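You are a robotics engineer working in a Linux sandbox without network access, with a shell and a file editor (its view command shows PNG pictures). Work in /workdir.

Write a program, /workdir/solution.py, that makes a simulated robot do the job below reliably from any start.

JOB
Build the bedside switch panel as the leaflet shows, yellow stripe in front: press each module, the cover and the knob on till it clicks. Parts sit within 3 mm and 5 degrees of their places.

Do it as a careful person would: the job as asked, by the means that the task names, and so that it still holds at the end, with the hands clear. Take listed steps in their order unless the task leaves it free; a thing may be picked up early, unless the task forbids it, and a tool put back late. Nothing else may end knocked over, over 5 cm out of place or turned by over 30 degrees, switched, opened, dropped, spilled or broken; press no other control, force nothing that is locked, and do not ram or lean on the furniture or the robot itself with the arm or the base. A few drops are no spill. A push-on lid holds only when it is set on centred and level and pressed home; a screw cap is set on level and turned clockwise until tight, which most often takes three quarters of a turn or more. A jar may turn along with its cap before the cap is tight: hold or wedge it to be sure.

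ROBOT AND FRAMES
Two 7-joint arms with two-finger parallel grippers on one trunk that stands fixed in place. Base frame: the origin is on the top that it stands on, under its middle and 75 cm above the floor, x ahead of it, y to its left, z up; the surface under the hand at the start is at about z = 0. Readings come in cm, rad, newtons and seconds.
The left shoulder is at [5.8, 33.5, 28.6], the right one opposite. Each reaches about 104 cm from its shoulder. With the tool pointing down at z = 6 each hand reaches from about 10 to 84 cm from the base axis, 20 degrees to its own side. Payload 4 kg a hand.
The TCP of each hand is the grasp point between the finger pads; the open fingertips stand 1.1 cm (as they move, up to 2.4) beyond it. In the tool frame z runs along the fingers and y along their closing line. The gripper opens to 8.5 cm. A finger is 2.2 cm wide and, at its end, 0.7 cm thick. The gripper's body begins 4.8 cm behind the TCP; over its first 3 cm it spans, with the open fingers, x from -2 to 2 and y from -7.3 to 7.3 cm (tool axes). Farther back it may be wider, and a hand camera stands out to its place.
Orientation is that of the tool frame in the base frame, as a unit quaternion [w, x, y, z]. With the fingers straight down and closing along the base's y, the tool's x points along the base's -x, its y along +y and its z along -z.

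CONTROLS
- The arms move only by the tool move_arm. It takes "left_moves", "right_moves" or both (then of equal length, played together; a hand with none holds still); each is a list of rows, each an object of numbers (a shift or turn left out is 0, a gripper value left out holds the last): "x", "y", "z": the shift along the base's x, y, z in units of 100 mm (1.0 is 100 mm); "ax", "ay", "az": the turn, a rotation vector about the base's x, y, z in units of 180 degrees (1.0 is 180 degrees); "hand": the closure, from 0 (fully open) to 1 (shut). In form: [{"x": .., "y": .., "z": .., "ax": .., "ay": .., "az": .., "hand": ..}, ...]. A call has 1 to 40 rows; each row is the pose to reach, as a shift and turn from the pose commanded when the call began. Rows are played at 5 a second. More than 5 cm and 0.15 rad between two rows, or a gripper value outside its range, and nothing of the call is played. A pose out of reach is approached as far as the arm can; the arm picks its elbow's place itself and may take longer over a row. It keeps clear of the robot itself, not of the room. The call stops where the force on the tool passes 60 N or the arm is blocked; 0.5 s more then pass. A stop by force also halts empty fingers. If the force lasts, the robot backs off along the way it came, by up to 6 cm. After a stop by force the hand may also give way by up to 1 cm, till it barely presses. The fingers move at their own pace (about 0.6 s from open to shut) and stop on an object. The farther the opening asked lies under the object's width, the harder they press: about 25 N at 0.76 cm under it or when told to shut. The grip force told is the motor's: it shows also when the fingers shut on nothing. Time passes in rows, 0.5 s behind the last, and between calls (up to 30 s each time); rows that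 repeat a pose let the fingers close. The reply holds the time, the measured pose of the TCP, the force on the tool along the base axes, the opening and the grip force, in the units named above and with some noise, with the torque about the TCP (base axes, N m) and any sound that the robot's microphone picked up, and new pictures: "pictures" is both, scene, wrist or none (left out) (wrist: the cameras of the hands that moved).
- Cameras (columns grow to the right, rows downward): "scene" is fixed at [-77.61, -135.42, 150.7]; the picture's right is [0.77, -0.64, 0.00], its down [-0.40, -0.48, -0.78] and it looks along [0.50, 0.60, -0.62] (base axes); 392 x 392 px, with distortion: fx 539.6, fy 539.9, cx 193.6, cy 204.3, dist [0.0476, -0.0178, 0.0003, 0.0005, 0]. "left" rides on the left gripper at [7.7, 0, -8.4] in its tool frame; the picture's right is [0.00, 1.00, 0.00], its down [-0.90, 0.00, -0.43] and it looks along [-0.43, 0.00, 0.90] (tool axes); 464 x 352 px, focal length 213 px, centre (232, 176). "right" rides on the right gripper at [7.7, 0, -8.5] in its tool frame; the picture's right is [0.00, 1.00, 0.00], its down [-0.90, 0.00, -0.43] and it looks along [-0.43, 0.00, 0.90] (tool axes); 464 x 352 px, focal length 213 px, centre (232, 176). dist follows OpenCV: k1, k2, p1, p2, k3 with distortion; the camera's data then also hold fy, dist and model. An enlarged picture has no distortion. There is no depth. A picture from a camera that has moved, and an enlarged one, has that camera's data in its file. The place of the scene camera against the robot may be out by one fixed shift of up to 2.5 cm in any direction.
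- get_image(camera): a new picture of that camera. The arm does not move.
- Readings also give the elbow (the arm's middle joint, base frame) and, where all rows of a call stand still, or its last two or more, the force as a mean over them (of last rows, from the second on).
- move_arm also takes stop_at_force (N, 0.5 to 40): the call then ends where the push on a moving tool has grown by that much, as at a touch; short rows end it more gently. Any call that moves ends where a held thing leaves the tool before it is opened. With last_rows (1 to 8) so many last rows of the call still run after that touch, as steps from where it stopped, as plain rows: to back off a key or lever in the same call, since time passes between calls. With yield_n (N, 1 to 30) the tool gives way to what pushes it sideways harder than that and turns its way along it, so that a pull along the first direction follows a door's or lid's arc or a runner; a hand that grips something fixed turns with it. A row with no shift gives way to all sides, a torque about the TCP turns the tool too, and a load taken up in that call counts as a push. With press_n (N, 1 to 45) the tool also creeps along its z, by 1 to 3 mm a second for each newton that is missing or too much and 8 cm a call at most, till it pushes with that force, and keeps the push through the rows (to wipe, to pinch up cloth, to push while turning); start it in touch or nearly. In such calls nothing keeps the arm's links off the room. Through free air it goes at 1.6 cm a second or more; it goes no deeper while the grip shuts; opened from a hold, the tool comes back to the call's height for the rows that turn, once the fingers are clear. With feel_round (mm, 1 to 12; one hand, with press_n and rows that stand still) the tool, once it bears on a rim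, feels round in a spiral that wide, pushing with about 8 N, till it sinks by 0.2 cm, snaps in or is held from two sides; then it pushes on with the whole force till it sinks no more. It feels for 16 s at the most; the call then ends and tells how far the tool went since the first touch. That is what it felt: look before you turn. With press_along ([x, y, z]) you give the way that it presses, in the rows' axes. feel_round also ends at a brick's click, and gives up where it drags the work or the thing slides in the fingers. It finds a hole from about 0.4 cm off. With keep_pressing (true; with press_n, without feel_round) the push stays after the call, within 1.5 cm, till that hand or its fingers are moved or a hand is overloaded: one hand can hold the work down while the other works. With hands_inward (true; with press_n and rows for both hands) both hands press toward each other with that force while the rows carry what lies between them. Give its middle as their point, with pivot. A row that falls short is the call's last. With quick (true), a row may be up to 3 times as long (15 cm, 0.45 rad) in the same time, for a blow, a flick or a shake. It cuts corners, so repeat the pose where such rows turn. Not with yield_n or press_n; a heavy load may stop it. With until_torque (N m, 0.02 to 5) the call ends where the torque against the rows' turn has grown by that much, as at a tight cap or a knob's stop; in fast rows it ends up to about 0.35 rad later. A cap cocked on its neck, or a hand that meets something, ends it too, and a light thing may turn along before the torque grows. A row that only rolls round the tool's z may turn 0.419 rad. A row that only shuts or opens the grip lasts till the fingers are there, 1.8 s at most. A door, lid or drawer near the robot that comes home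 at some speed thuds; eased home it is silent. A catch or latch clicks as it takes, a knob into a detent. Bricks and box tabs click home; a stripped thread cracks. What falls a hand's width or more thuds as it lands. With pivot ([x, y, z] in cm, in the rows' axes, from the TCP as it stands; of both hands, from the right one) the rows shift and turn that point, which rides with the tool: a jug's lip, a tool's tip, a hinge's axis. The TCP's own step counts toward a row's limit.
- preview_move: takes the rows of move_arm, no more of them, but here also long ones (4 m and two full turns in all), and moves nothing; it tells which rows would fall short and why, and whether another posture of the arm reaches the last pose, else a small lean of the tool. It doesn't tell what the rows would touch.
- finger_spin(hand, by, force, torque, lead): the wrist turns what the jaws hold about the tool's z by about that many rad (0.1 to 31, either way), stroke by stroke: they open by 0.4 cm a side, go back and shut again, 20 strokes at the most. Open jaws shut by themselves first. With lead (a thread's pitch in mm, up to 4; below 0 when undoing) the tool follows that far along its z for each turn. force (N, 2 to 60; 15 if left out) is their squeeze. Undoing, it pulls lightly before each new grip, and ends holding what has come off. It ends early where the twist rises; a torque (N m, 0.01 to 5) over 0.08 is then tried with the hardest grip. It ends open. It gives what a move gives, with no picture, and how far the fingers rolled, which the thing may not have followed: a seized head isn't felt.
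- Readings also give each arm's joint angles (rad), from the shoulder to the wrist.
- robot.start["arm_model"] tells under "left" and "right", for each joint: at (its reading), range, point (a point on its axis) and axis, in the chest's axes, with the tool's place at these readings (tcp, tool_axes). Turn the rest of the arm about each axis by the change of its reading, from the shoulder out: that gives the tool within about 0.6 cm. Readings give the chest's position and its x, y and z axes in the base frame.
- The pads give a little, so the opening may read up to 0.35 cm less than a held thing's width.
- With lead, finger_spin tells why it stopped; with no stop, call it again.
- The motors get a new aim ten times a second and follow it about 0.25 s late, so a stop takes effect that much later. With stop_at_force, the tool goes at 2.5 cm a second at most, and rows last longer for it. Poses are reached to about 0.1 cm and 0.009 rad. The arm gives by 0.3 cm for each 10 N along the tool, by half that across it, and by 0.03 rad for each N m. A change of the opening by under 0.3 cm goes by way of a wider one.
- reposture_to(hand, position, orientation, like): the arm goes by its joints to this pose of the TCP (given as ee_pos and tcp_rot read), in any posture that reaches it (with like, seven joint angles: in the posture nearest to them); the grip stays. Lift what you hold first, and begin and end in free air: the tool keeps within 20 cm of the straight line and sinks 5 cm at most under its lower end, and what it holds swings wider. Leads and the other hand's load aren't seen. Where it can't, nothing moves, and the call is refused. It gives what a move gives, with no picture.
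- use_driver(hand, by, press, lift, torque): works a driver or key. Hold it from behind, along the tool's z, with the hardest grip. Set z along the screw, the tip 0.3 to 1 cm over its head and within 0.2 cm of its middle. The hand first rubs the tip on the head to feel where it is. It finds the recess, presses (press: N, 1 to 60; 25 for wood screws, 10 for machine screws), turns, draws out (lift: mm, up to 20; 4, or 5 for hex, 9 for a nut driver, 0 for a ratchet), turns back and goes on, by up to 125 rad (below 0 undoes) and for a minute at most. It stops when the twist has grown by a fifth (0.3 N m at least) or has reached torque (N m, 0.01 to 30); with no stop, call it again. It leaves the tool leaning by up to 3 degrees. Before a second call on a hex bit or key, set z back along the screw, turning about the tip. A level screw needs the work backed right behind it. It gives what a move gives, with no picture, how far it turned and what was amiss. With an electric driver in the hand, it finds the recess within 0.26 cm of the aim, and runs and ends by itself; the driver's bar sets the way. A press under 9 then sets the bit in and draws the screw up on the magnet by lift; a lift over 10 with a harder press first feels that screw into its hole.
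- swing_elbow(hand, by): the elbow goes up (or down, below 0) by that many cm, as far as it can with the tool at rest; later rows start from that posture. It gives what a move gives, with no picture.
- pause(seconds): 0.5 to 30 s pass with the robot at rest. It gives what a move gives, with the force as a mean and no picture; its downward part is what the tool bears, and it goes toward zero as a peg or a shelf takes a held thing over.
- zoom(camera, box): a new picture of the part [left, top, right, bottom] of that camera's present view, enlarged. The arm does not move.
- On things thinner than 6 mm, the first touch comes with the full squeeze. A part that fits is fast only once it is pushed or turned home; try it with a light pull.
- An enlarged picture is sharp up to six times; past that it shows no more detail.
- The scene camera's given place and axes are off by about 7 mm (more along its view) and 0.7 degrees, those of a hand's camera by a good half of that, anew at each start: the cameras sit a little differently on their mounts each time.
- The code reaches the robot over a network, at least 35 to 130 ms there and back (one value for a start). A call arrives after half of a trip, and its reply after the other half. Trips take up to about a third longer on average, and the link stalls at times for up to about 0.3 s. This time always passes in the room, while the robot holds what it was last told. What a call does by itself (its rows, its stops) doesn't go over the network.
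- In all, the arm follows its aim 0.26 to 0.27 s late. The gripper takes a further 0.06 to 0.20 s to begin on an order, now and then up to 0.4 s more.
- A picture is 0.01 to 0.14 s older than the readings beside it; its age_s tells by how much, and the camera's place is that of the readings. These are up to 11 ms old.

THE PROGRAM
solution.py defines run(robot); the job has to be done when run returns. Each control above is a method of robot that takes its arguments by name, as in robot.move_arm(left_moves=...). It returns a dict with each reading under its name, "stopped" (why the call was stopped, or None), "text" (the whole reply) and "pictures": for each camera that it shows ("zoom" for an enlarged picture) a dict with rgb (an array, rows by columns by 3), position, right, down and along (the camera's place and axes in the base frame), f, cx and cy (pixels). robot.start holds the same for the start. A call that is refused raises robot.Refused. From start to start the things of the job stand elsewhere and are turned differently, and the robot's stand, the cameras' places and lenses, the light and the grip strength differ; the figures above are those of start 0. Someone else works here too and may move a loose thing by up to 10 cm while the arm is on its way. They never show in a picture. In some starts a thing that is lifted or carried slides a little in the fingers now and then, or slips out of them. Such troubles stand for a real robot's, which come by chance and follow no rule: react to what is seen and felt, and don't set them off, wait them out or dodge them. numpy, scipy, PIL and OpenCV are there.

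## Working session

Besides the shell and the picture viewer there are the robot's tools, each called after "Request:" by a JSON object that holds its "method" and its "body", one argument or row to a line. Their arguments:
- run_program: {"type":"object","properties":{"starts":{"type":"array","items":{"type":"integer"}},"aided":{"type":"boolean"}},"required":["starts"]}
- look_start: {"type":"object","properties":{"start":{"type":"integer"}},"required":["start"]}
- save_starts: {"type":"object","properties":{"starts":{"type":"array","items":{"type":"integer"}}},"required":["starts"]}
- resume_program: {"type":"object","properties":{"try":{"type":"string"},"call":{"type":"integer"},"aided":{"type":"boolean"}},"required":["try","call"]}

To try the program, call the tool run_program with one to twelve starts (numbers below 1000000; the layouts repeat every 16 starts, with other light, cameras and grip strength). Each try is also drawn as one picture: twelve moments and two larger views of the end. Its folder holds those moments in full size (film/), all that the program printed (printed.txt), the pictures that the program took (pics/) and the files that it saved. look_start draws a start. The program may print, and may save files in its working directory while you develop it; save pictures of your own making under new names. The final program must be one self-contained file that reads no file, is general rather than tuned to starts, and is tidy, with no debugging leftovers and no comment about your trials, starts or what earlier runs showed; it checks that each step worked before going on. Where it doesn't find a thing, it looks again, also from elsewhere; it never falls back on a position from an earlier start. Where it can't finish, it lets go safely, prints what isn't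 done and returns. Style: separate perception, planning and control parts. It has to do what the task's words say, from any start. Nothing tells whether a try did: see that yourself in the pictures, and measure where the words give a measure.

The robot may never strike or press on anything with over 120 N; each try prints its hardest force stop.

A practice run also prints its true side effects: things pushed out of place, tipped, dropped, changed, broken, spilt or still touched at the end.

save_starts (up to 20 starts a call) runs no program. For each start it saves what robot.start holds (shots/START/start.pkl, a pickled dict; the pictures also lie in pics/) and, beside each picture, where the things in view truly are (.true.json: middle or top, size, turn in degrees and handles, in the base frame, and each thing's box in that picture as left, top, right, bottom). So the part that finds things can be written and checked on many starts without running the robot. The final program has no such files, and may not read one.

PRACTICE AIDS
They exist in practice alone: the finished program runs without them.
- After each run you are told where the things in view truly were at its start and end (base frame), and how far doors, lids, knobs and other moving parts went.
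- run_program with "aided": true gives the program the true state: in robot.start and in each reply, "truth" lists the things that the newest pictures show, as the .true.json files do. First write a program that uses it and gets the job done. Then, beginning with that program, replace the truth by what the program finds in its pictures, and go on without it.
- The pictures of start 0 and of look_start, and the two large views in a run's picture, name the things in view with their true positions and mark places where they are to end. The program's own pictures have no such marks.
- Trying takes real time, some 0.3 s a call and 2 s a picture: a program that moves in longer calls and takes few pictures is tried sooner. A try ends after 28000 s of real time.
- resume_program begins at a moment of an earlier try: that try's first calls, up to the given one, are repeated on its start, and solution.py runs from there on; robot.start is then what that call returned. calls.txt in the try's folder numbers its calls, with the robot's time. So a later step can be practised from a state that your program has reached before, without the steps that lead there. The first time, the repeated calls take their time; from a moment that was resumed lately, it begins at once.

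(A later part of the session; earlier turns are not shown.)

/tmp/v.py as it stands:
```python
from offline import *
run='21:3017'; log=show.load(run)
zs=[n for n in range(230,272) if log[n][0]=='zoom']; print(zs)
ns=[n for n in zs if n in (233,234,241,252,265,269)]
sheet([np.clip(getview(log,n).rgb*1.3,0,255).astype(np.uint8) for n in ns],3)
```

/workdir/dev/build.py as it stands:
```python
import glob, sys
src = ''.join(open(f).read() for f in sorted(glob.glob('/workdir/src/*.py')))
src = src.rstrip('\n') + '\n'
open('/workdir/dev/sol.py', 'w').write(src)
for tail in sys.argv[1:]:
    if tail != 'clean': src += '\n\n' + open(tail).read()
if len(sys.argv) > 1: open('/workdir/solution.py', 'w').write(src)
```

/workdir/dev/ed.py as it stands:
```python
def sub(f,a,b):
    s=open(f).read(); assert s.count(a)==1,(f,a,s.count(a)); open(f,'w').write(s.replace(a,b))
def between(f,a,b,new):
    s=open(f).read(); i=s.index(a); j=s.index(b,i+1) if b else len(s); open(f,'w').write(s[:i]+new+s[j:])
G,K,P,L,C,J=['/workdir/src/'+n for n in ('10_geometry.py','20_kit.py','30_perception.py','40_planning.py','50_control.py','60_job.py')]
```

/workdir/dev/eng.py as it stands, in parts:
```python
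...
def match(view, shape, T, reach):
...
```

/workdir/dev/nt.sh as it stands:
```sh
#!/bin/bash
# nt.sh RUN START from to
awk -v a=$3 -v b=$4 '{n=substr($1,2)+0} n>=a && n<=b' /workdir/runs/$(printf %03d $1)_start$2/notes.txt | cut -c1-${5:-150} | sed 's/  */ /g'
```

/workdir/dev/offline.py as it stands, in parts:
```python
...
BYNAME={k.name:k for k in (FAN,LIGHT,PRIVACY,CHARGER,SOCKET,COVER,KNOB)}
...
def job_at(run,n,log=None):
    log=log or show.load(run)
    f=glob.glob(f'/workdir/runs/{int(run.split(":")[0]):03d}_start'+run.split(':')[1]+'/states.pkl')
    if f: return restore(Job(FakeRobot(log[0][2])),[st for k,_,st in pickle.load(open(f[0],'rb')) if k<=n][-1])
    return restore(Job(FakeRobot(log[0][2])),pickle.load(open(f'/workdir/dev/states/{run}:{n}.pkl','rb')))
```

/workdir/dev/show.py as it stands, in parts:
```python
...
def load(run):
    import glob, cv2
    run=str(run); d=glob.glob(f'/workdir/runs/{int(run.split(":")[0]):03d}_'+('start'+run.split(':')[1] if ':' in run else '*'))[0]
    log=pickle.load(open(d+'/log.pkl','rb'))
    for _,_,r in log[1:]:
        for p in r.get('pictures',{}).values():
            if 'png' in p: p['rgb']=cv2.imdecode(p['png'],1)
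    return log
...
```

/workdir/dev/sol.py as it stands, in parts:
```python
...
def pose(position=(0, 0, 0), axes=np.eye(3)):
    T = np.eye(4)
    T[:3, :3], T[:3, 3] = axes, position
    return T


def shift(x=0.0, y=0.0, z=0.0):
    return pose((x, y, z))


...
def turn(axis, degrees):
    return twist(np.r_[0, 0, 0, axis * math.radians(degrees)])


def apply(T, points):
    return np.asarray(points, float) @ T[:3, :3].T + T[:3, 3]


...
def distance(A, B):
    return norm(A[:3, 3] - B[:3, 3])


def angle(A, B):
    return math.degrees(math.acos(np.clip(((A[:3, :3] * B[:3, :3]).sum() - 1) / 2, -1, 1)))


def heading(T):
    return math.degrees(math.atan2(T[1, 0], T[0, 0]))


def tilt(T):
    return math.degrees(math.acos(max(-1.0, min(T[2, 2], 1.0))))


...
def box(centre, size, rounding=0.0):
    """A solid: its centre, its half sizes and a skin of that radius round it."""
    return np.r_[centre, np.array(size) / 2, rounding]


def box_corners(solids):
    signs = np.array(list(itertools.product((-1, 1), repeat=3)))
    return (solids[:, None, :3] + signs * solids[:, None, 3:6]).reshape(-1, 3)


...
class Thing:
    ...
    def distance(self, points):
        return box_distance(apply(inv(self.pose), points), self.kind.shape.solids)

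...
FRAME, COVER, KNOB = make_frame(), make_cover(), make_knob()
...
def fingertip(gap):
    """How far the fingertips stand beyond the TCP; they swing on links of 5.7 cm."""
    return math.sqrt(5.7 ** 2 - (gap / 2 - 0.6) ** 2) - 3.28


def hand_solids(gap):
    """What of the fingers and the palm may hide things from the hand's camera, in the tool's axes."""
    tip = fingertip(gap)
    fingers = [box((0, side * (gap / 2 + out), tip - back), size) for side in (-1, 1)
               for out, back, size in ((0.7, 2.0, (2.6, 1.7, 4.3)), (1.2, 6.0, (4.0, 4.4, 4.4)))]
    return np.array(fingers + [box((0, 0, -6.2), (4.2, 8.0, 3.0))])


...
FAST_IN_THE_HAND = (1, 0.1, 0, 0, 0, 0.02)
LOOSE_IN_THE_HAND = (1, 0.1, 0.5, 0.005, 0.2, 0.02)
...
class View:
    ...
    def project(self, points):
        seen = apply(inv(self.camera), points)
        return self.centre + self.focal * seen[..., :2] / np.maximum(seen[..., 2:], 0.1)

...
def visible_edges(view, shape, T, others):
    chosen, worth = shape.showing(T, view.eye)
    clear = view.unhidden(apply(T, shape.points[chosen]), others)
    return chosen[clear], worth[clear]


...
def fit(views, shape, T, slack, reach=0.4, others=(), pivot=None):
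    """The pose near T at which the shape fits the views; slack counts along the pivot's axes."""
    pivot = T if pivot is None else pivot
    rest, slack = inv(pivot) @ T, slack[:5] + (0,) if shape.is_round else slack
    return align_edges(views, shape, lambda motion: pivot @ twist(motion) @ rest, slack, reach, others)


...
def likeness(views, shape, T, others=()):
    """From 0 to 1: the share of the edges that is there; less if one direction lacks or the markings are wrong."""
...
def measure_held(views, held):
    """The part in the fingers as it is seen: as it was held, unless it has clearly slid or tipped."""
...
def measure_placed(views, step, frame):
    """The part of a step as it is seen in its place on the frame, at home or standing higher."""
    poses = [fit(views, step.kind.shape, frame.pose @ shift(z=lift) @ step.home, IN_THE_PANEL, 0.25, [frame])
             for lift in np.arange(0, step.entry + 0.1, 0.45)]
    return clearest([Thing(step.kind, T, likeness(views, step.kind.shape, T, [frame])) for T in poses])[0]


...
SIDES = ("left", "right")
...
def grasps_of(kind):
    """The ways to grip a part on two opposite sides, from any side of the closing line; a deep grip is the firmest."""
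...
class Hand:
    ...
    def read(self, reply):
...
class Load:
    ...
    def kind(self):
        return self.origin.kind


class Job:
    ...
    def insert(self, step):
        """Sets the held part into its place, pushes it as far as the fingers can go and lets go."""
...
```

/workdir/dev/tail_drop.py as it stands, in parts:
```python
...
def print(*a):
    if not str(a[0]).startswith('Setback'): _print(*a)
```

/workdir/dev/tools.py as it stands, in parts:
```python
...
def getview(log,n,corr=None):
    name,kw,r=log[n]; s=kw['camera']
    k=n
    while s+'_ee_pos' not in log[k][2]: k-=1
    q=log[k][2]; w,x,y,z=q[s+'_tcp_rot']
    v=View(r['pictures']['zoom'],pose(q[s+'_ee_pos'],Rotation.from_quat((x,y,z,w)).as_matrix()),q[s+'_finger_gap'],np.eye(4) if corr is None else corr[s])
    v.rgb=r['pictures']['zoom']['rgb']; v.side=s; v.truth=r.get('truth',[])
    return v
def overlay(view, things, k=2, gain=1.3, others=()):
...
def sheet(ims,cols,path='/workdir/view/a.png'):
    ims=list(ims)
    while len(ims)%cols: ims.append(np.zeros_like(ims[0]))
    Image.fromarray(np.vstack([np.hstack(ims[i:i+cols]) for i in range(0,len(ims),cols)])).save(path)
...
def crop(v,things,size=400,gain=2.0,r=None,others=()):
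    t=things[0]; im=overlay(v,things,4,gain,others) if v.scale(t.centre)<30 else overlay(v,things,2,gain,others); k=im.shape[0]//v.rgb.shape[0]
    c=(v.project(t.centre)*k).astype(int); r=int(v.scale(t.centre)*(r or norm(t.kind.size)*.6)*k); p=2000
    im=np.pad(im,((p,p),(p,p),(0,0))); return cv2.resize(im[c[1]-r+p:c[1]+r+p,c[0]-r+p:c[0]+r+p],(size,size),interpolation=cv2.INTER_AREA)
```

View /workdir/view/a.png

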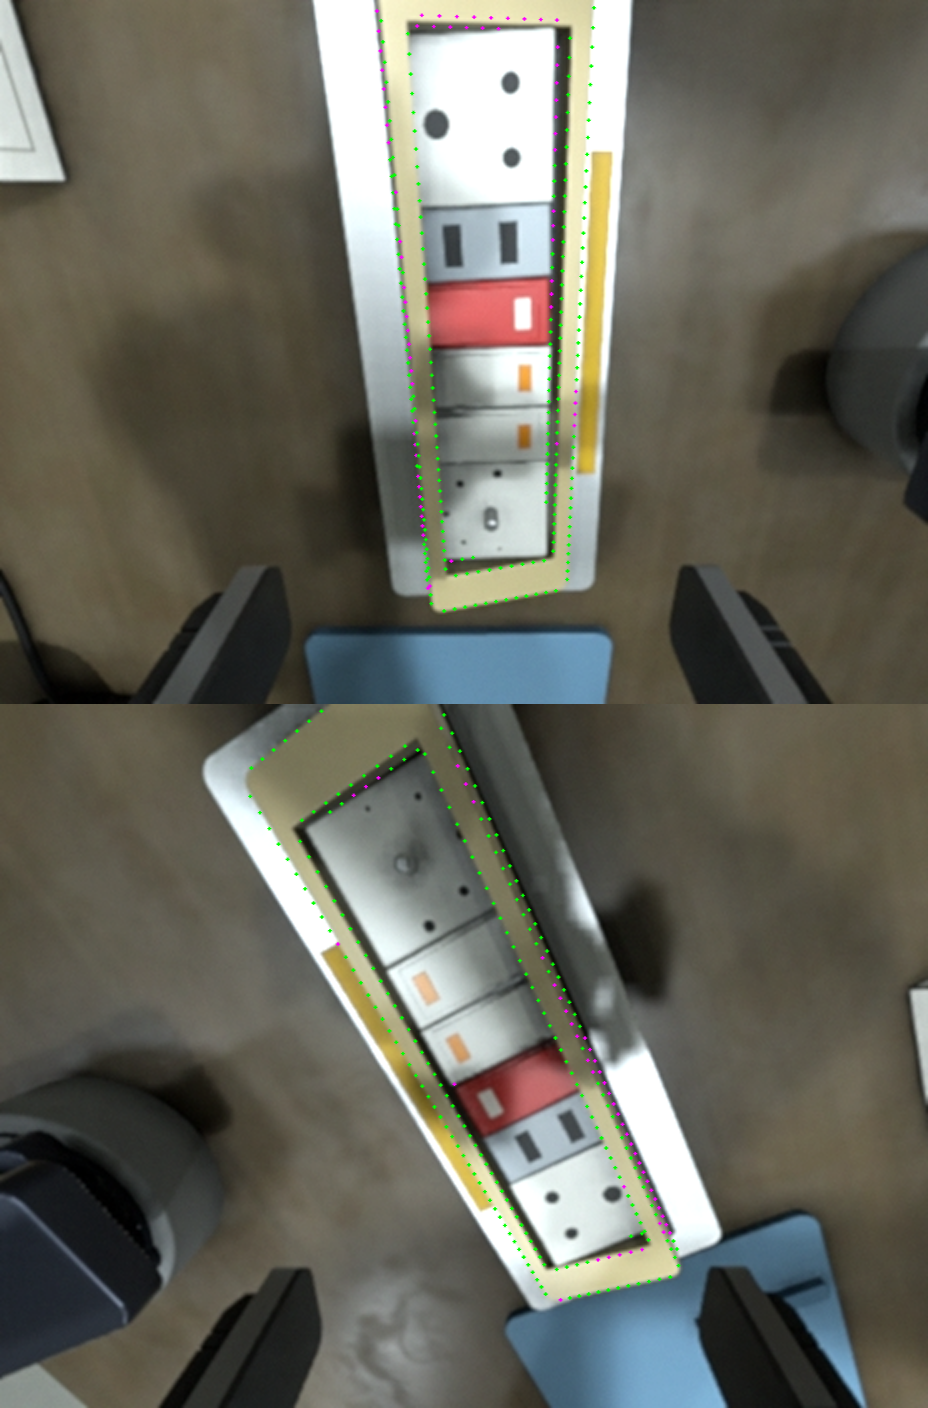

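```bash
cd /workdir/dev; export OMP_NUM_THREADS=1; cp /tmp/v.py v.py; python3 v.py
```

```text
[230, 233, 234, 240, 241, 251, 252, 258, 260, 262, 264, 265, 268, 269]
```

View /workdir/view/a.png

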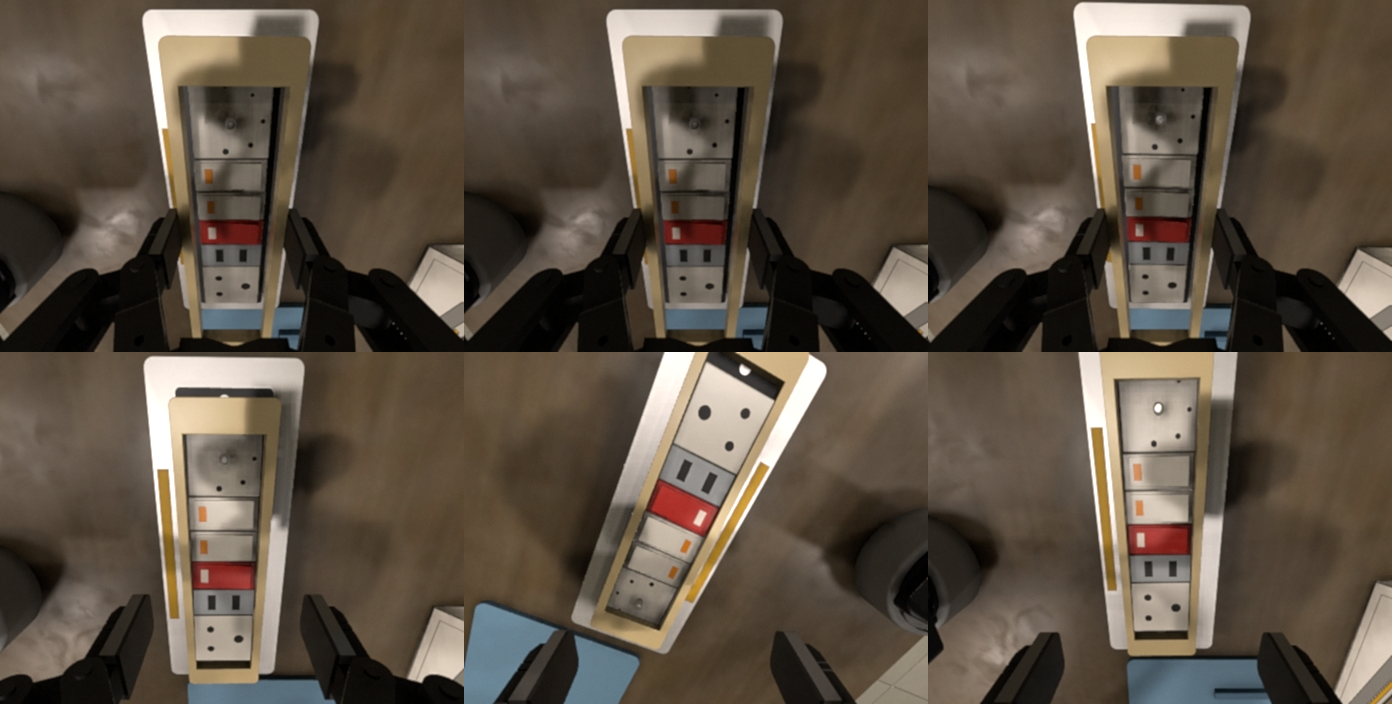

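```bash
cd /workdir/dev; export OMP_NUM_THREADS=1; cat > v.py <<'EOF'
from offline import *
run='21:3017'; log=show.load(run); job=job_at(run,234,log); corr={s:job.hands[s].correction for s in SIDES}
V=[getview(log,n,corr) for n in (233,234)]
print(V[0].tool[:3,3], 180-tilt(V[0].tool))
frame=job.frame
T0=shift(21.85,4.87,6.3)@turn(Z,90.3)
pivot=V[0].tool@shift(z=fingertip(V[0].gap)-.4)
ims=[]
for x in np.arange(-1.2,1.3,.3):
    out=[]
    for slack in (FAST_IN_THE_HAND,LOOSE_IN_THE_HAND,(1,.3,.5,.1,.2,.02)):
        T=fit(V,COVER.shape,T0@shift(x),slack,.3,pivot=pivot); out.append(f'{T[:3,3]} {np.degrees(Rotation.from_matrix((inv(T0)@T)[:3,:3]).as_rotvec())} {likeness(V,COVER.shape,T):.2f}')
    print(f'{x:.1f}',' | '.join(out))
    if abs(x+.3)<.01 or abs(x-.6)<.01: ims.append(overlay(V[1],[Thing(COVER,T)],2,1.5)[:,230:700])
sheet(ims,2)
EOF
python3 v.py
```

```text
[21.86  6.23  8.31] 0.2562725322104882
-1.2 [21.86  3.54  6.3 ] [ 0.   -0.   -0.56] 0.32 | [21.87  3.54  6.33] [-0.02  0.46 -0.47] 0.32 | [21.87  3.53  6.32] [-1.24  0.37 -0.49] 0.34
-0.9 [21.86  3.98  6.3 ] [ 0.   -0.   -0.56] 0.20 | [21.87  3.97  6.32] [-0.02  0.43 -0.47] 0.20 | [21.87  4.06  6.3 ] [-1.72  0.26 -0.5 ] 0.25
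-0.6 [21.87  4.48  6.3 ] [ 0.   -0.   -0.55] 0.81 | [21.87  4.48  6.28] [-0.04  0.02 -0.54] 0.81 | [21.87  4.49  6.27] [-1.78 -0.05 -0.56] 0.77
-0.3 [21.87  4.48  6.3 ] [ 0.   -0.   -0.55] 0.81 | [21.87  4.48  6.3 ] [-0.03  0.24 -0.49] 0.78 | [21.87  4.49  6.28] [-1.65  0.06 -0.53] 0.76
0.0 [21.87  4.99  6.3 ] [ 0.   -0.   -0.54] 0.29 | [21.87  4.99  6.31] [-0.02  0.44 -0.45] 0.28 | [21.87  4.98  6.3 ] [-1.92  0.29 -0.47] 0.28
0.3 [21.87  5.28  6.3 ] [ 0.   -0.   -0.53] 0.70 | [21.88  5.3   6.34] [-0.14  0.69 -0.38] 0.70 | [21.88  5.3   6.32] [-2.59  0.46 -0.43] 0.67
0.6 [21.87  5.49  6.3 ] [ 0.   -0.   -0.54] 0.27 | [21.87  5.48  6.31] [-0.01  0.48 -0.44] 0.24 | [21.88  5.48  6.3 ] [-1.63  0.38 -0.46] 0.25
0.9 [21.87  5.53  6.3 ] [ 0.   -0.   -0.56] 0.24 | [21.88  5.77  6.32] [-0.02  0.52 -0.45] 0.20 | [21.88  5.77  6.31] [-1.38  0.45 -0.45] 0.20
1.2 [21.87  6.18  6.3 ] [ 0.   -0.   -0.56] 0.66 | [21.88  6.19  6.33] [-0.02  0.68 -0.41] 0.67 | [21.88  6.19  6.33] [-1.21  0.7  -0.39] 0.67
```

View /workdir/view/a.png

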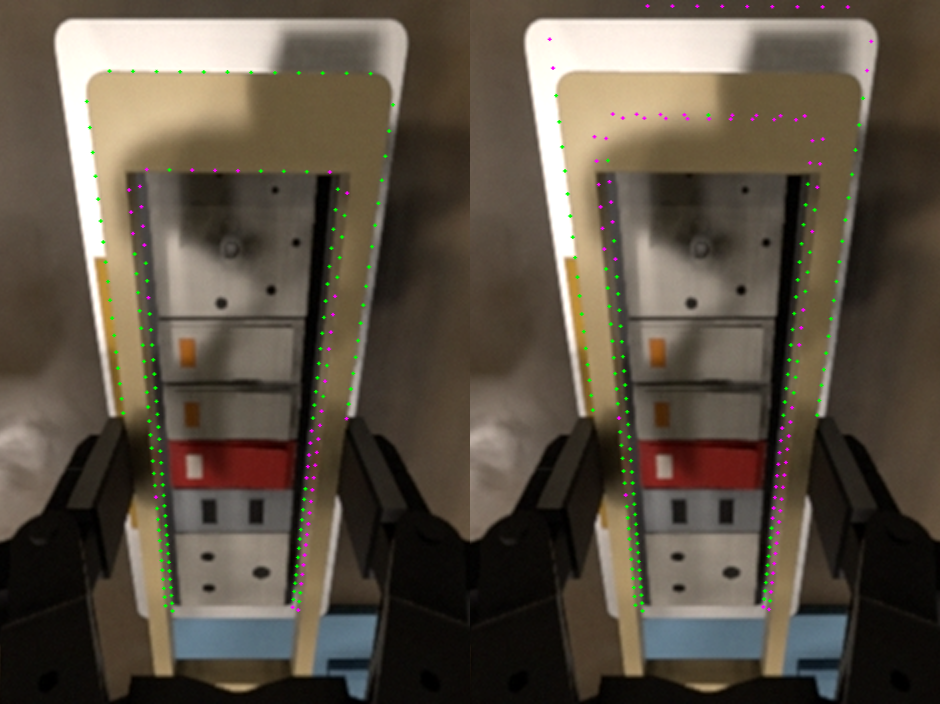

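```bash
cd /workdir/dev; export OMP_NUM_THREADS=1; cat > v.py <<'EOF'
from offline import *
run='21:3017'; log=show.load(run); job=job_at(run,234,log); corr={s:job.hands[s].correction for s in SIDES}
V=[getview(log,n,corr) for n in (233,234)]; views=V
v=getview(log,230,corr); print(v.tool[:3,3], 180-tilt(v.tool), V[0].tool[:3,:3])
for g in grasps_of(COVER):
    T=V[0].tool@inv(g.hold)
    if tilt(T)<3 and abs(g.cost-1.425)<.05: print(T[:3,3],heading(T),g.cost); held=Thing(COVER,T) if heading(T)>0 else held if 'held' in dir() else None
shape, pivot = held.kind.shape, views[0].tool @ shift(z=fingertip(views[0].gap) - 0.4)
slides = itertools.product((0, -0.6, 0.6), (0, 0.5), (0,), [LOOSE_IN_THE_HAND])
for x, z, degrees, slack in [(0, 0, 0, FAST_IN_THE_HAND), *slides]:
    T = fit(views, shape, pivot @ shift(x, 0, z) @ turn(Y, degrees) @ inv(pivot) @ held.pose, slack, 0.3, pivot=pivot)
    seen = Thing(held.kind, T, likeness(views, shape, T))
    print(x,z,T[:3,3],round(seen.score,2), round(seen.score - 0.1 * norm(seen.corners - held.corners, axis=1).max() + 0.06 * (slack is FAST_IN_THE_HAND),2))
v=getview(log,230,corr); T=shift(23.4,4.49,4.37)
EOF
python3 v.py; ./nt.sh 21 3009 0 400 120 | grep -v "^\[[0-9]*\] frame" | awk '/pick .*three/{f=1} f' | head -60
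```

```text
[23.93  6.15  6.2 ] 14.49790050180593 [[ 0.  1.  0.]
 [ 1. -0.  0.]
 [ 0.  0. -1.]]
[21.86  4.74  6.34] -90.16191001456279 1.4249999999999998
[21.86  4.74  6.34] 89.83808998543722 1.4249999999999998
0 0 [21.87  4.77  6.34] 0.25 0.3
0 0 [21.87  4.78  6.32] 0.25 0.23
0 0.5 [21.87  4.63  6.32] 0.27 0.25
-0.6 0 [21.87  4.23  6.32] 0.2 0.15
-0.6 0.5 [21.87  4.23  6.31] 0.2 0.15
0.6 0 [21.88  5.3   6.33] 0.7 0.64
0.6 0.5 [21.88  5.3   6.34] 0.7 0.64
[279] pick left three@[16.91, -12.08, 0.8],-90,0,s0.90 g(w=4.48,c=0.0,lean=0)
[283] re three@[16.96, -12.15, 0.95],-90,0,s0.90
[285] [16.83, -12.16, 6.08] F=[-0.8, 1.4, 2.5] gap=5.53 the force on the tool changed by as much as w 
[285] SETBACK the fingers met something at the three pin module
[286] search three
[288] search -> three@[19.63, -10.71, 0.8],-92,0,s0.99
[288] pick right three@[19.63, -10.71, 0.8],-92,0,s0.99 g(w=4.48,c=1.4,lean=12)
[291] re three@[19.64, -10.61, 0.9],-91,0,s0.99
[294] re three@[19.65, -10.64, 0.88],-91,0,s0.99
[298] look_at_load -> three@[19.65, 2.45, 5.41],-85,4,s0.94 
[301] look_at_load -> three@[19.88, 1.99, 6.37],-84,0,s0.95 
[304] [19.82, 2.46, 6.56] F=[-1.1, 1.5, -0.1] gap=4.49 snap : the force on the tool changed by as much as 
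[308] placed three@[-0.06, 0.0, 0.09],0,0,s1.00
[308] placed three@[-0.05, -0.0, 0.1],0,0,s1.00
[308] pick right cover@[25.94, -17.06, 1.56],-90,0,s0.92 g(w=5.90,c=1.4,lean=12)
[310] re cover@[25.94, -17.07, 1.61],-90,0,s0.92
[313] re cover@[25.96, -17.07, 1.61],-90,0,s0.92
[315] [24.13, -8.03, 8.63] F=[1.4, 0.4, -0.3] gap=0.0 the held thing left the tool; the commanded 
[315] SETBACK the cover slipped out of the fingers
[315] search cover
[317] search -> cover@[26.33, -16.91, 1.57],-94,1,s0.93
[317] pick left cover@[26.33, -16.91, 1.57],-94,1,s0.93 g(w=5.90,c=1.4,lean=12)
[321] re cover@[26.33, -16.91, 1.65],-95,0,s0.93
[324] re cover@[26.31, -16.9, 1.65],-95,0,s0.93
[328] look_at_load -> cover@[19.12, 8.75, 5.94],-85,2,s0.84 
[334] [19.41, 6.81, 5.89] F=[0.0, 0.0, 0.7] gap=5.92 snap the force on the tool changed by as much as w 
[338] placed cover@[-0.0, 0.0, -0.01],0,0,s0.89
[338] placed cover@[-0.01, -0.0, -0.01],0,0,s0.90
[338] pick left knob@[17.01, -22.06, 0.8],-90,0,s0.97 g(w=2.60,c=1.8,lean=12)
[340] re knob@[16.85, -22.08, 0.68],-90,1,s0.97
[343] re knob@[16.85, -22.07, 0.75],-90,0,s0.97
[347] look_at_load -> knob@[18.71, 15.48, 6.13],-85,0,s0.98 
[351] [18.82, 15.54, 7.32] F=[-0.7, 1.2, 12.4] gap=2.59 snap 
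[355] placed knob@[0.0, -0.02, -0.0],-0,1,s0.95
[355] placed knob@[-0.01, -0.04, -0.06],-0,1,s0.95
```

```bash
cd /workdir/dev; export OMP_NUM_THREADS=1; ./nt.sh 21 3016 205 270 125 | grep -v "\] frame"; cat > v.py <<'EOF'
from offline import *
run='21:3016'; log=show.load(run)
zs=[n for n in range(195,len(log)) if log[n][0]=='zoom']; print(zs)
ns=zs[-22:][::1]
ims=[]
for n in [zs[k] for k in (-21,-20,-19,-18,-17,-16,-15,-14,-13,-1)][:9]+[zs[-1]]:
    im=np.clip(getview(log,n).rgb*1.4,0,255).astype(np.uint8); cv2.putText(im,str(n),(5,20),0,.7,(255,255,0),2); ims.append(cv2.resize(im,None,fx=.66,fy=.66,interpolation=cv2.INTER_AREA))
sheet(ims,5)
EOF
python3 v.py
```

```text
[210] placed cover@[0.06, 0.01, 0.11],0,0,s0.83
[210] placed cover@[0.02, 0.01, 0.11],0,0,s0.83
[210] press cover
[212] [21.6, 5.01, 6.59] F=[0.3, 0.5, 2.8] gap=4.96 snap the force on the tool changed by as much as 
[213] press -> 
[213] pick left knob@[21.93, -26.9, 0.8],-90,0,s0.91 g(w=2.60,c=1.4,lean=0)
[215] re knob@[21.95, -26.97, 0.82],-90,0,s0.91
[218] re knob@[21.96, -26.96, 0.78],-90,0,s0.91
[222] look_at_load -> knob@[21.44, 11.75, 6.3],-90,0,s0.47 
[222] SETBACK the knob is not seen in the fingers
[225] look_at_load -> knob@[21.69, 12.42, 6.33],-90,34,s0.81 
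[228] look_at_load -> knob@[21.62, 11.91, 6.2],-90,14,s0.73 
[231] look_at_load -> knob@[21.57, 12.05, 6.39],-90,0,s0.50 
[231] SETBACK the knob is not seen in the fingers
[234] look_at_load -> knob@[21.53, 11.93, 6.34],-90,0,s0.54 
[239] [21.59, 9.52, 7.44] F=[-0.4, 0.6, 1.6] gap=2.63 the force on the tool changed by as much as w 
[240] SETBACK the knob does not go in
[240] put_back 
[240] set_down 
[244] look_at_load -> knob@[24.97, -13.98, 4.44],178,44,s0.48 
[246] [24.9, -13.69, 3.69] F=[-0.4, 0.6, 0.7] gap=2.63 the force on the tool changed by as much as 
[248] search knob
[252] search -> knob@[24.76, -13.69, 0.8],-90,0,s0.86
[252] pick left knob@[24.76, -13.69, 0.8],-90,0,s0.86 g(w=2.60,c=1.4,lean=0)
[254] re knob@[24.78, -13.62, 0.76],-90,0,s0.86
[257] re knob@[24.7, -13.54, 0.67],-90,0,s0.86
[261] look_at_load -> knob@[21.48, 12.01, 6.52],-90,1,s0.73 
[264] [21.63, 11.83, 7.18] F=[-1.2, 0.4, 0.4] gap=2.57 snap the force on the tool changed by as much as w 
[268] placed knob@[0.01, -0.02, -0.02],0,0,s0.70
[268] placed knob@[0.01, 0.02, 0.01],0,0,s0.70
[196, 199, 202, 203, 209, 210, 215, 218, 221, 222, 224, 225, 227, 228, 230, 231, 233, 234, 243, 244, 252, 254, 257, 260, 261, 267, 268]
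```

View /workdir/view/a.png

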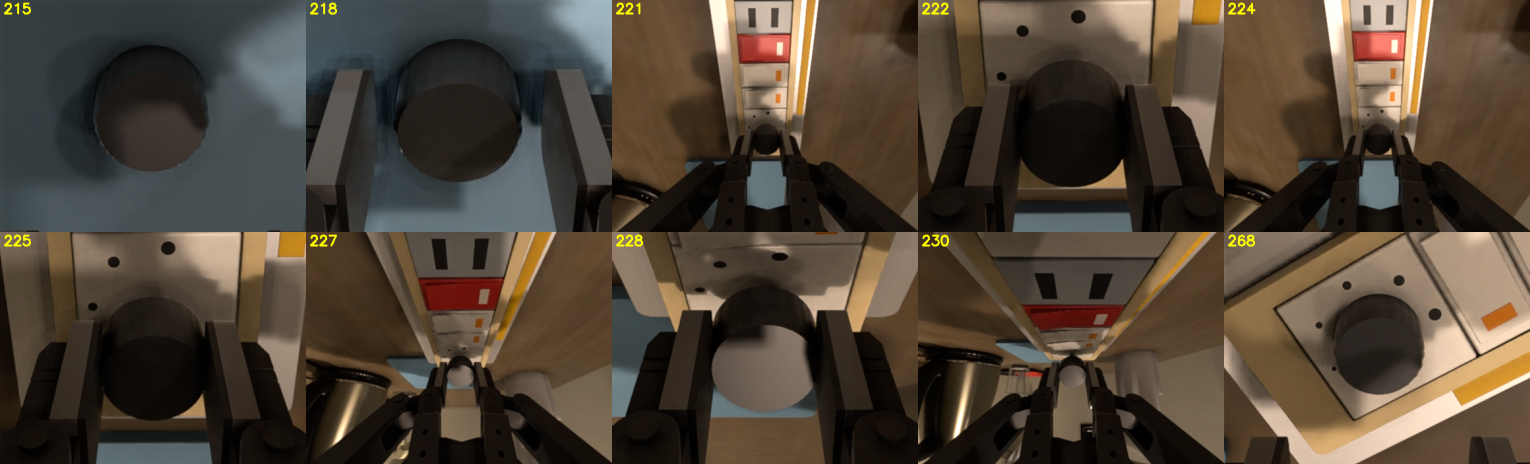

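```bash
cd /workdir/dev; export OMP_NUM_THREADS=1; cat > v.py <<'EOF'
from offline import *
run='21:3016'; log=show.load(run); job=job_at(run,222,log); corr={s:job.hands[s].correction for s in SIDES}
ims=[]
for ns in ((221,222),(224,225)):
    V=views=[getview(log,n,corr) for n in ns]
    g=[g for g in grasps_of(KNOB) if tilt(V[0].tool@inv(g.hold))<3 and abs(g.cost-1.425)<.05][0]
    held=Thing(KNOB,V[0].tool@inv(g.hold)); print(held.pose[:3,3])
    shape, pivot = held.kind.shape, views[0].tool @ shift(z=fingertip(views[0].gap) - 0.4)
    slides = itertools.product((0, -0.6, 0.6), (0, 0.5), (0,-14,14,-28,28), [LOOSE_IN_THE_HAND]); R=[]
    for x, z, degrees, slack in [(0, 0, 0, FAST_IN_THE_HAND), *slides]:
        T = fit(views, shape, pivot @ shift(x, 0, z) @ turn(Y, degrees) @ inv(pivot) @ held.pose, slack, 0.3, pivot=pivot)
        seen = Thing(held.kind, T, likeness(views, shape, T))
        R.append((round(seen.score - 0.1 * norm(seen.corners - held.corners, axis=1).max() + 0.06 * (slack is FAST_IN_THE_HAND),2),x,z,degrees,seen))
    for r in R[:1]+sorted(R,key=lambda r:-r[0])[:4]: print(r[:4],r[4].pose[:3,3],round(tilt(r[4].pose)),round(r[4].score,2),[round(likeness([v],shape,r[4].pose),2) for v in V])
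    ims+=[crop(V[1],[r[4]],380,3.0) for r in (R[0],max(R,key=lambda r:r[0]))]
sheet(ims,4)
EOF
python3 v.py | sed 's/np.float64//g'
```

```text
[21.48 11.79  6.3 ]
((0.52), 0, 0, 0) [21.44 11.75  6.3 ] 0 0.47 [(0.42), (0.51)]
((0.52), 0, 0, 0) [21.44 11.75  6.3 ] 0 0.47 [(0.42), (0.51)]
((0.49), 0, 0.5, -14) [21.46 11.88  6.19] 7 0.51 [(0.48), (0.54)]
((0.49), -0.6, 0.5, -14) [21.43 11.81  6.26] 0 0.49 [(0.45), (0.72)]
((0.48), 0, 0, 0) [21.44 11.8   6.18] 1 0.5 [(0.45), (0.54)]
[21.71 12.    6.3 ]
((0.55), 0, 0, 0) [21.7  11.94  6.3 ] 0 0.49 [(0.6), (0.6)]
((0.65), -0.6, 0, 28) [21.69 12.42  6.33] 34 0.81 [(0.81), (0.81)]
((0.55), 0, 0, 0) [21.7  11.94  6.3 ] 0 0.49 [(0.6), (0.6)]
((0.47), 0, 0, -28) [21.68 11.54  7.42] 28 0.67 [(0.53), (0.74)]
((0.47), 0, 0.5, -28) [21.67 12.31  5.94] 30 0.6 [(0.58), (0.62)]
```

View /workdir/view/a.png

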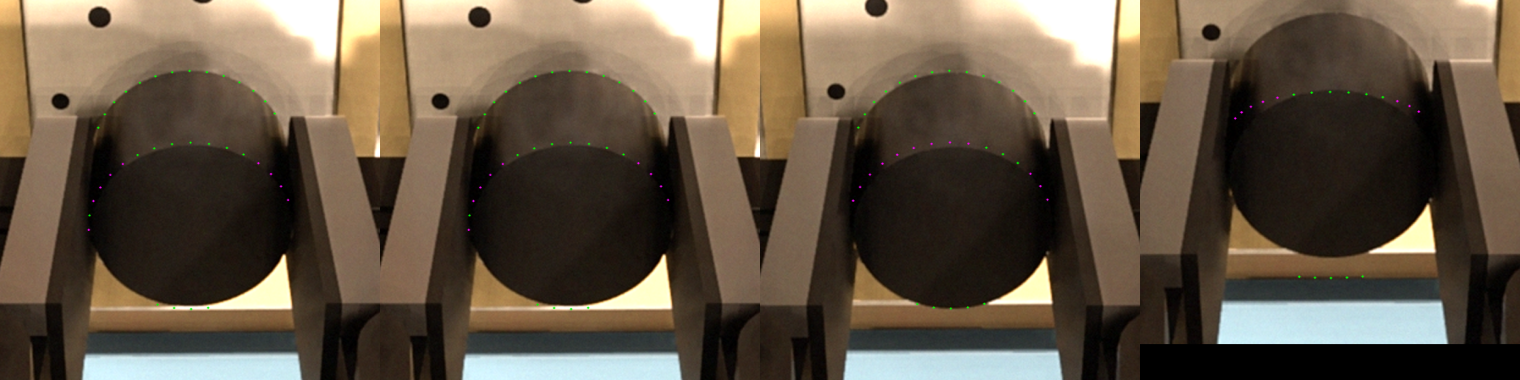

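```bash
cd /workdir/dev; export OMP_NUM_THREADS=1; cat t_slide.py | head -40; cat tail_rec.py | head -90
```

```text
from tools import *
import sys
for run in sys.argv[1:]:
    log=show.load(run); print('==',run)
    ref={}
    for n,(name,kw,r) in enumerate(log):
        for s in SIDES:
            if s+'_ee_pos' not in r or 'truth' not in r: continue
            if r[s+'_grip_force']<15 or r[s+'_finger_gap']<1.5:
                if s in ref and r[s+'_grip_force']>15: print(n,'  LOST',ref[s][0],'tcp',r[s+'_ee_pos'],'picked at',ref[s][3],'call',ref[s][4], r['time_s']-ref[s][5])
                ref.pop(s,None); continue
            w,x,y,z=r[s+'_tcp_rot']; T=pose(r[s+'_ee_pos'],Rotation.from_quat((x,y,z,w)).as_matrix())
            c=[(norm(np.array(t['centre'])-T[:3,3]),t) for t in r['truth'] if t['name'] in KINDS]
            if not c: continue
            d,t=min(c,key=lambda a:a[0])
            if d>6: continue
            p=apply(inv(T),t['centre'])
            if s not in ref: ref[s]=(t['name'],p,t['tilt'],r[s+'_ee_pos'],n,r['time_s'])
            elif norm(p-ref[s][1])>0.2 and abs(r[s+'_wrist_force'][2])<3 and not r.get('heard'):
                print(n,t['name'],'moved in hand',p-ref[s][1],'tilt',ref[s][2],'->',t['tilt'],'tcp',r[s+'_ee_pos'],'lean',round(180-tilt(T))); ref[s]=(t['name'],p,t['tilt'])+ref[s][3:]
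import pickle, traceback, time
class Recorder:
    def __init__(self, robot):
        self._r, self.start, self.Refused, self.log, self.notes = robot, robot.start, robot.Refused, [('start', {}, robot.start)], []
        self.states = []
    def note(self, *a):
        self.notes.append(f'[{len(self.log) - 1}] ' + ' '.join(str(x) for x in a))
    def __getattr__(self, name):
        def call(**kw):
            r = getattr(self._r, name)(**kw)
            self.log.append((name, kw, r))
            if r.get('stopped') or r.get('heard') or ('out of reach' in r.get('text', '') and name != 'swing_elbow'):
                s = 'left' if ('left_moves' in kw or kw.get('hand') == 'left') else 'right'
                self.note('    ', r.get(s + "_ee_pos"), f'F={r.get(s + "_wrist_force")} gap={r.get(s + "_finger_gap")}', r.get('heard') or '', (r.get('stopped') or '')[30:75], 'REACH' * ('out of reach' in r['text']))
            return r
        return call
def _d(x):
    if isinstance(x, (str, bool)): return x
    if isinstance(x, Step): return x.kind.name[:5]
    if isinstance(x, Thing): return f'{x.kind.name[:5]}@{np.round(x.pose[:3, 3], 2).tolist()},{heading(x.pose):.0f},{tilt(x.pose):.0f},s{x.score:.2f}'
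    if isinstance(x, Grasp): return f'g(w={x.width:.2f},c={x.cost:.1f},lean={180 - tilt(x.hold):.0f})'
    if isinstance(x, Kind): return x.name[:5]
    if isinstance(x, (tuple, list)): return ' '.join(str(_d(y)) for y in x)
    return ''
def _state(job):
    P = lambda t: (t.kind.name, t.kind.size, t.pose.copy(), t.score)
    return dict(boards=[P(t) for t in job.boards], loose=[P(t) for t in job.loose], frame=job.frame and P(job.frame), done=len(job.done), border=job.border.copy(),
                corr={s: h.correction.copy() for s, h in job.hands.items()}, lost_at=job.lost_at, tools={s: h.tool.copy() for s, h in job.hands.items()})
def _trace(name):
    f = getattr(Job, name)
    def g(self, *a, **k):
        if name in ('pick', 'press', 'search', 'set_down', 'find_frame', 'put_back'): self.robot.note(name, _d(a))
        if name in ('search', 'next_transfer', 'put_back'): self.robot.states.append((len(self.robot.log) - 1, name, _state(self)))
        try:
            r = f(self, *a, **k)
        except Setback as e:
            if not getattr(e, 'told', 0): self.robot.note('SETBACK', e); e.told = 1
            raise
        if name in ('look_at_place', 'look_at_load', 'press'): self.robot.note(' ', name, '->', _d(r))
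        if name == 'search': self.robot.note(' ', name, '->', _d(self.in_stock(a[0])))
        if name == 'inspect': self.robot.note('  inspect', _d(a), '->', _d(r) if r else 'no')
        if name == 'next_transfer' and r and not r.goal.overlaps(self.frame): self.robot.note('  via', _d(r.goal), f'c={r.cost:.1f}')
        if name == 'renew_frame': self.robot.note('   frame', _d(self.frame))
        if name == 'remeasure': self.robot.note('   re', _d(a[1]))
        return r
    setattr(Job, name, g)
for _n in ('pick', 'press', 'search', 'set_down', 'find_frame', 'put_back', 'look_at_place', 'look_at_load', 'renew_frame', 'remeasure', 'survey', 'mount', 'face_frame', 'inspect', 'next_transfer'):
    _trace(_n)
_mp = measure_placed
def measure_placed(views, step, frame):
    r = _mp(views, step, frame); _REC.note('   placed', _d(Thing(r.kind, inv(frame.pose @ step.home) @ r.pose, r.score))); return r
_run = run
def run(robot):
    global _REC
    _REC = rec = Recorder(robot); t0 = time.process_time()
    try:
        _run(rec)
    except Exception:
        rec.note(traceback.format_exc()); print(traceback.format_exc()[-400:])
    print('calls', len(rec.log), 'pictures', sum(n == 'zoom' for n, _, _ in rec.log), 'cpu', round(time.process_time() - t0))
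    open('notes.txt', 'w').write('\n'.join(rec.notes) + '\n')
    for _, _, r in rec.log[1:]:
        for p in r.get('pictures', {}).values():
            p['png'] = cv2.imencode('.png', p.pop('rgb'))[1]
    pickle.dump(rec.states, open('states.pkl', 'wb'))
    pickle.dump(rec.log, open('log.pkl', 'wb'))
```

```bash
cd /workdir/dev; export OMP_NUM_THREADS=1; cat > mk_set.py <<'EOF'
from offline import *
import re
cases=[]
for d in sorted(glob.glob('/workdir/runs/021_*')+glob.glob('/workdir/runs/018_*')):
    run=str(int(d.split('/')[-1][:3]))+':'+d.split('start')[-1]; log=show.load(run)
    try: job=job_at(run,10**6,log)
    except Exception as e: print(run,'no states'); continue
    corr={s:job.hands[s].correction for s in SIDES}; hold=None
    lines=open(d+'/notes.txt').read().split('\n')
    for i,l in enumerate(lines):
        m=re.match(r'\[(\d+)\]\s+(re|look_at_load ->) (.{1,5})@\[(.*?)\],(-?\d+),(\d+),s([\d.]+)',l)
        if not m: continue
        n=int(m[1]); kind=[k for k in BYNAME.values() if k.name[:5]==m[3]][0]; p=eval(m[4])
        if m[2]=='re':
            T=pose(p)@turn(Z,int(m[5])); v=getview(log,n,corr); H=inv(T)@v.tool
            hold=min(grasps_of(kind),key=lambda g:distance(g.hold,H)+angle(g.hold,H)/20).hold if int(m[6])<20 else None
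        elif hold is not None:
            V=[getview(log,k,corr) for k in (n-1,n)]
            for v in V: v.truth=None
            nxt=[x for x in lines[i+1:] if 'SETBACK' in x or 'placed' in x][:1]
            cases.append((run,n,kind.name,V,V[0].tool@inv(hold),'fail' if nxt and 'SETBACK' in nxt[0] else 'ok'))
pickle.dump(cases,open('/tmp/held_set.pkl','wb')); print(len(cases))
EOF
python3 mk_set.py; cat > v.py <<'EOF'
from offline import *
C=pickle.load(open('/tmp/held_set.pkl','rb')); ims=[]
for g in (2.19,2.6,4.48,5.9):
    c=[c for c in C if abs(c[3][0].gap-g)<.12][0]; v=c[3][0]; im=cv2.resize(np.clip(v.rgb*2.5,0,255).astype(np.uint8),None,fx=2,fy=2)
    for b in hand_solids(v.gap):
        P=apply(v.tool,box_corners(b[None])); P=np.vstack([a+(e-a)*np.linspace(0,1,30)[:,None] for a in P for e in P]); P=P[apply(inv(v.camera),P)[:,2]>1]
        cv2.polylines(im,[cv2.convexHull((v.project(P)*2).astype(np.int32))],True,(0,255,0),1)
    ims.append(im[330:,280:650])
sheet(ims,4)
EOF
python3 v.py
```

```text
18:1008 no states
18:1009 no states
18:1010 no states
18:1011 no states
18:1012 no states
18:1013 no states
18:1014 no states
18:1015 no states
121
```

View /workdir/view/a.png

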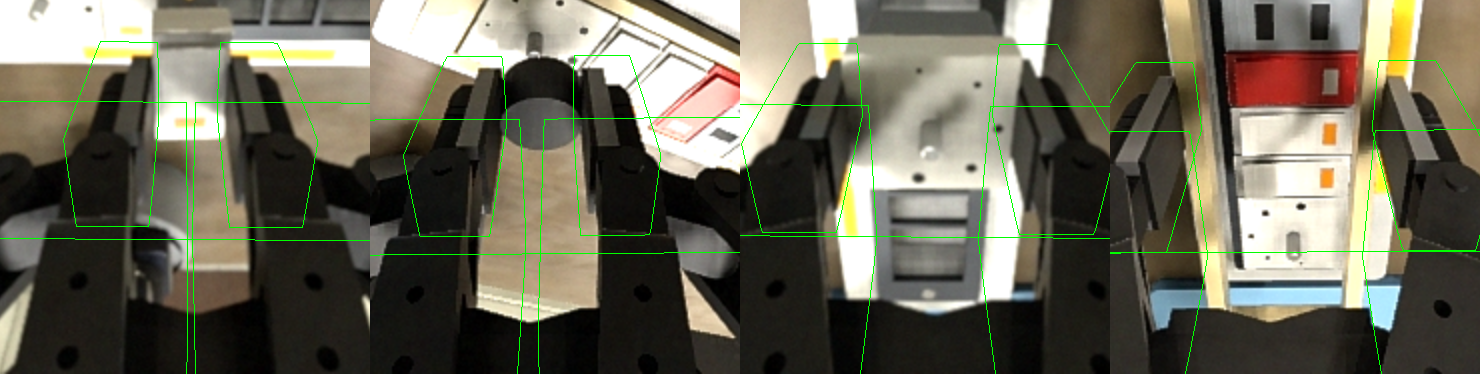

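```bash
cd /workdir/dev; export OMP_NUM_THREADS=1; cat > t_held2.py <<'EOF'
from offline import *
C=pickle.load(open('/tmp/held_set.pkl','rb')); out=[]; t=time.time()
for run,n,name,V,T,res in C:
    k=BYNAME[name]; s=measure_held(V,Thing(k,T)); d=apply(inv(V[0].tool),s.centre)-apply(inv(V[0].tool),Thing(k,T).centre)
    out.append((run,n,name,res,d,angle(s.pose,T),s.score))
pickle.dump(out,open(sys.argv[1],'wb')); print(round(time.time()-t))
EOF
python3 t_held2.py /tmp/h_old.pkl; cat > /tmp/e3.py <<'EOF'
import sys; sys.path.insert(0,'/workdir/dev')
from ed import *
between(K,'    fingers = [box((0, side * (gap / 2 + out)','    return np.array(fingers','''    fingers = [box((0, side * out, tip - back), size) for side in (-1, 1)
               for out, back, size in ((gap / 2 + 0.7, 2.0, (2.6, 1.7, 4.3)), (0.42 * gap + 2.1, 6.0, (4.0, 4.2, 4.4)))]
''')
between(P,'def measure_held(','def measure_placed(','''def measure_held(views, held):
    """The part in the fingers as it is seen: as it was held, unless it has clearly slid or tipped."""
    def in_view(T):
        return 1 + sum(visible_edges(view, shape, T, ())[1].sum() for view in views)

    shape, pivot = held.kind.shape, views[0].tool @ shift(z=fingertip(views[0].gap) - 0.4)
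    slides = [(x, 0, 0, FAST_IN_THE_HAND) for x in (0, -0.3, 0.3)]
    slides += itertools.product((0, -0.6, 0.6), (0, 0.5), (0, -14, 14, -28, 28), [LOOSE_IN_THE_HAND])
    best, best_merit, expected = None, -math.inf, in_view(held.pose)
    for x, z, degrees, slack in slides:
        T = fit(views, shape, pivot @ shift(x, 0, z) @ turn(Y, degrees) @ inv(pivot) @ held.pose, slack, 0.3, pivot=pivot)
        seen = Thing(held.kind, T, likeness(views, shape, T))
        merit = (seen.score * min(1.0, in_view(T) / expected + 0.2) + 0.06 * (slack is FAST_IN_THE_HAND)
                 - 0.1 * norm(seen.corners - held.corners, axis=1).max())
        if merit > best_merit:
            best, best_merit = seen, merit
        if best_merit > 0.85:
            break
    return best


''')
EOF
python3 /tmp/e3.py; python3 build.py; python3 t_held2.py /tmp/h_new.pkl; cat > cmp_h.py <<'EOF'
import pickle, numpy as np, sys
np.set_printoptions(precision=2,suppress=True)
A,B=(pickle.load(open(f,'rb')) for f in sys.argv[1:3])
for nm in sorted({a[2] for a in A}):
    print(nm,'score old %.2f min %.2f new %.2f min %.2f'%tuple(f([x[6] for x in L if x[2]==nm]) for L in (A,B) for f in (np.mean,np.min)))
for a,b in zip(A,B):
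    if np.linalg.norm(a[4]-b[4])>.08 or abs(a[5]-b[5])>2 or a[3]=='fail': print(a[0],a[1],a[2][:5],a[3],a[4],round(a[5]),round(a[6],2),'->',b[4],round(b[5]),round(b[6],2))
EOF
python3 cmp_h.py /tmp/h_old.pkl /tmp/h_new.pkl
```

```text
36
39
charger module score old 0.89 min 0.81 new 0.88 min 0.78
cover score old 0.75 min 0.59 new 0.78 min 0.58
fan module score old 0.90 min 0.82 new 0.90 min 0.84
knob score old 0.81 min 0.50 new 0.86 min 0.67
light module score old 0.88 min 0.70 new 0.89 min 0.77
privacy module score old 0.90 min 0.82 new 0.91 min 0.83
three pin module score old 0.90 min 0.80 new 0.91 min 0.84
21:1012 90 light fail [0.21 0.06 0.09] 2 0.84 -> [ 0.28  0.05 -0.  ] 0 0.86
21:1012 98 light ok [0.2  0.06 0.1 ] 2 0.79 -> [0.27 0.05 0.  ] 0 0.87
21:1012 140 charg ok [0.19 0.1  0.14] 2 0.96 -> [0.33 0.09 0.  ] 1 0.86
21:1012 203 knob fail [-0.13  0.11  0.  ] 0 0.93 -> [-0.12  0.11  0.  ] 0 0.94
21:1012 206 knob fail [-0.12  0.09  0.  ] 0 1.0 -> [-0.12  0.09  0.  ] 0 0.98
21:3010 178 cover ok [-0.09  0.06  0.  ] 0 0.79 -> [-0.07  0.06  0.09] 1 0.87
21:3011 80 light fail [-0.05 -0.1   0.  ] 0 0.9 -> [-0.06 -0.1   0.  ] 0 0.93
21:3011 194 cover ok [0.01 0.14 0.  ] 0 0.65 -> [0.04 0.12 0.18] 0 0.75
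21:3012 187 cover ok [ 0.13  0.   -0.18] 1 0.88 -> [ 0.13 -0.01  0.  ] 0 0.8
21:3013 107 light fail [ 0.06  0.05 -0.06] 2 0.78 -> [0.01 0.09 0.  ] 1 0.81
21:3013 139 priva fail [-0.23 -0.05 -0.  ] 0 0.89 -> [-0.23 -0.05 -0.  ] 0 0.9
21:3013 195 three ok [ 0.04 -0.03  0.  ] 0 0.8 -> [-0.1  -0.02  0.2 ] 0 0.94
21:3013 216 cover ok [-0.19  0.    0.28] 0 0.7 -> [-0.22 -0.1   0.  ] 0 0.85
21:3014 90 light ok [ 0.02 -0.15  0.11] 1 0.78 -> [ 0.11 -0.15  0.  ] 0 0.77
21:3014 211 knob fail [ 0.01 -0.24  0.  ] 0 0.86 -> [ 0.02 -0.2   0.  ] 0 0.86
21:3015 221 knob fail [-0.08 -0.01 -0.  ] 0 0.53 -> [-0.07 -0.01 -0.  ] 0 0.67
21:3016 222 knob fail [-0.13  0.03 -0.  ] 0 0.5 -> [-0.13  0.04 -0.  ] 0 0.74
21:3016 225 knob fail [-0.15  0.03  0.  ] 0 0.51 -> [-0.15  0.03  0.  ] 0 0.8
21:3016 228 knob fail [-0.15  0.02 -0.  ] 0 0.87 -> [-0.16  0.01 -0.  ] 0 0.89
21:3016 231 knob fail [-0.17  0.07  0.  ] 0 0.9 -> [-0.17  0.06 -0.  ] 0 0.9
21:3016 234 knob fail [-0.15  0.07  0.  ] 0 0.9 -> [-0.15  0.07  0.  ] 0 0.89
21:3016 261 knob ok [-0.06 -0.03 -0.19] 2 0.73 -> [-0.22 -0.03  0.  ] 0 0.79
21:3017 151 charg fail [-0.1   0.04 -0.  ] 0 0.81 -> [-0.1   0.04 -0.  ] 0 0.78
21:3017 234 cover fail [0.56 0.02 0.01] 1 0.7 -> [-0.26  0.02  0.  ] 0 0.75
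21:3017 241 cover ok [ 0.73  0.02 -0.02] 1 0.68 -> [-0.27  0.01 -0.  ] 0 0.75
21:3018 213 knob fail [ 0.09 -0.12  0.  ] 0 0.93 -> [ 0.08 -0.12 -0.  ] 0 0.88
```

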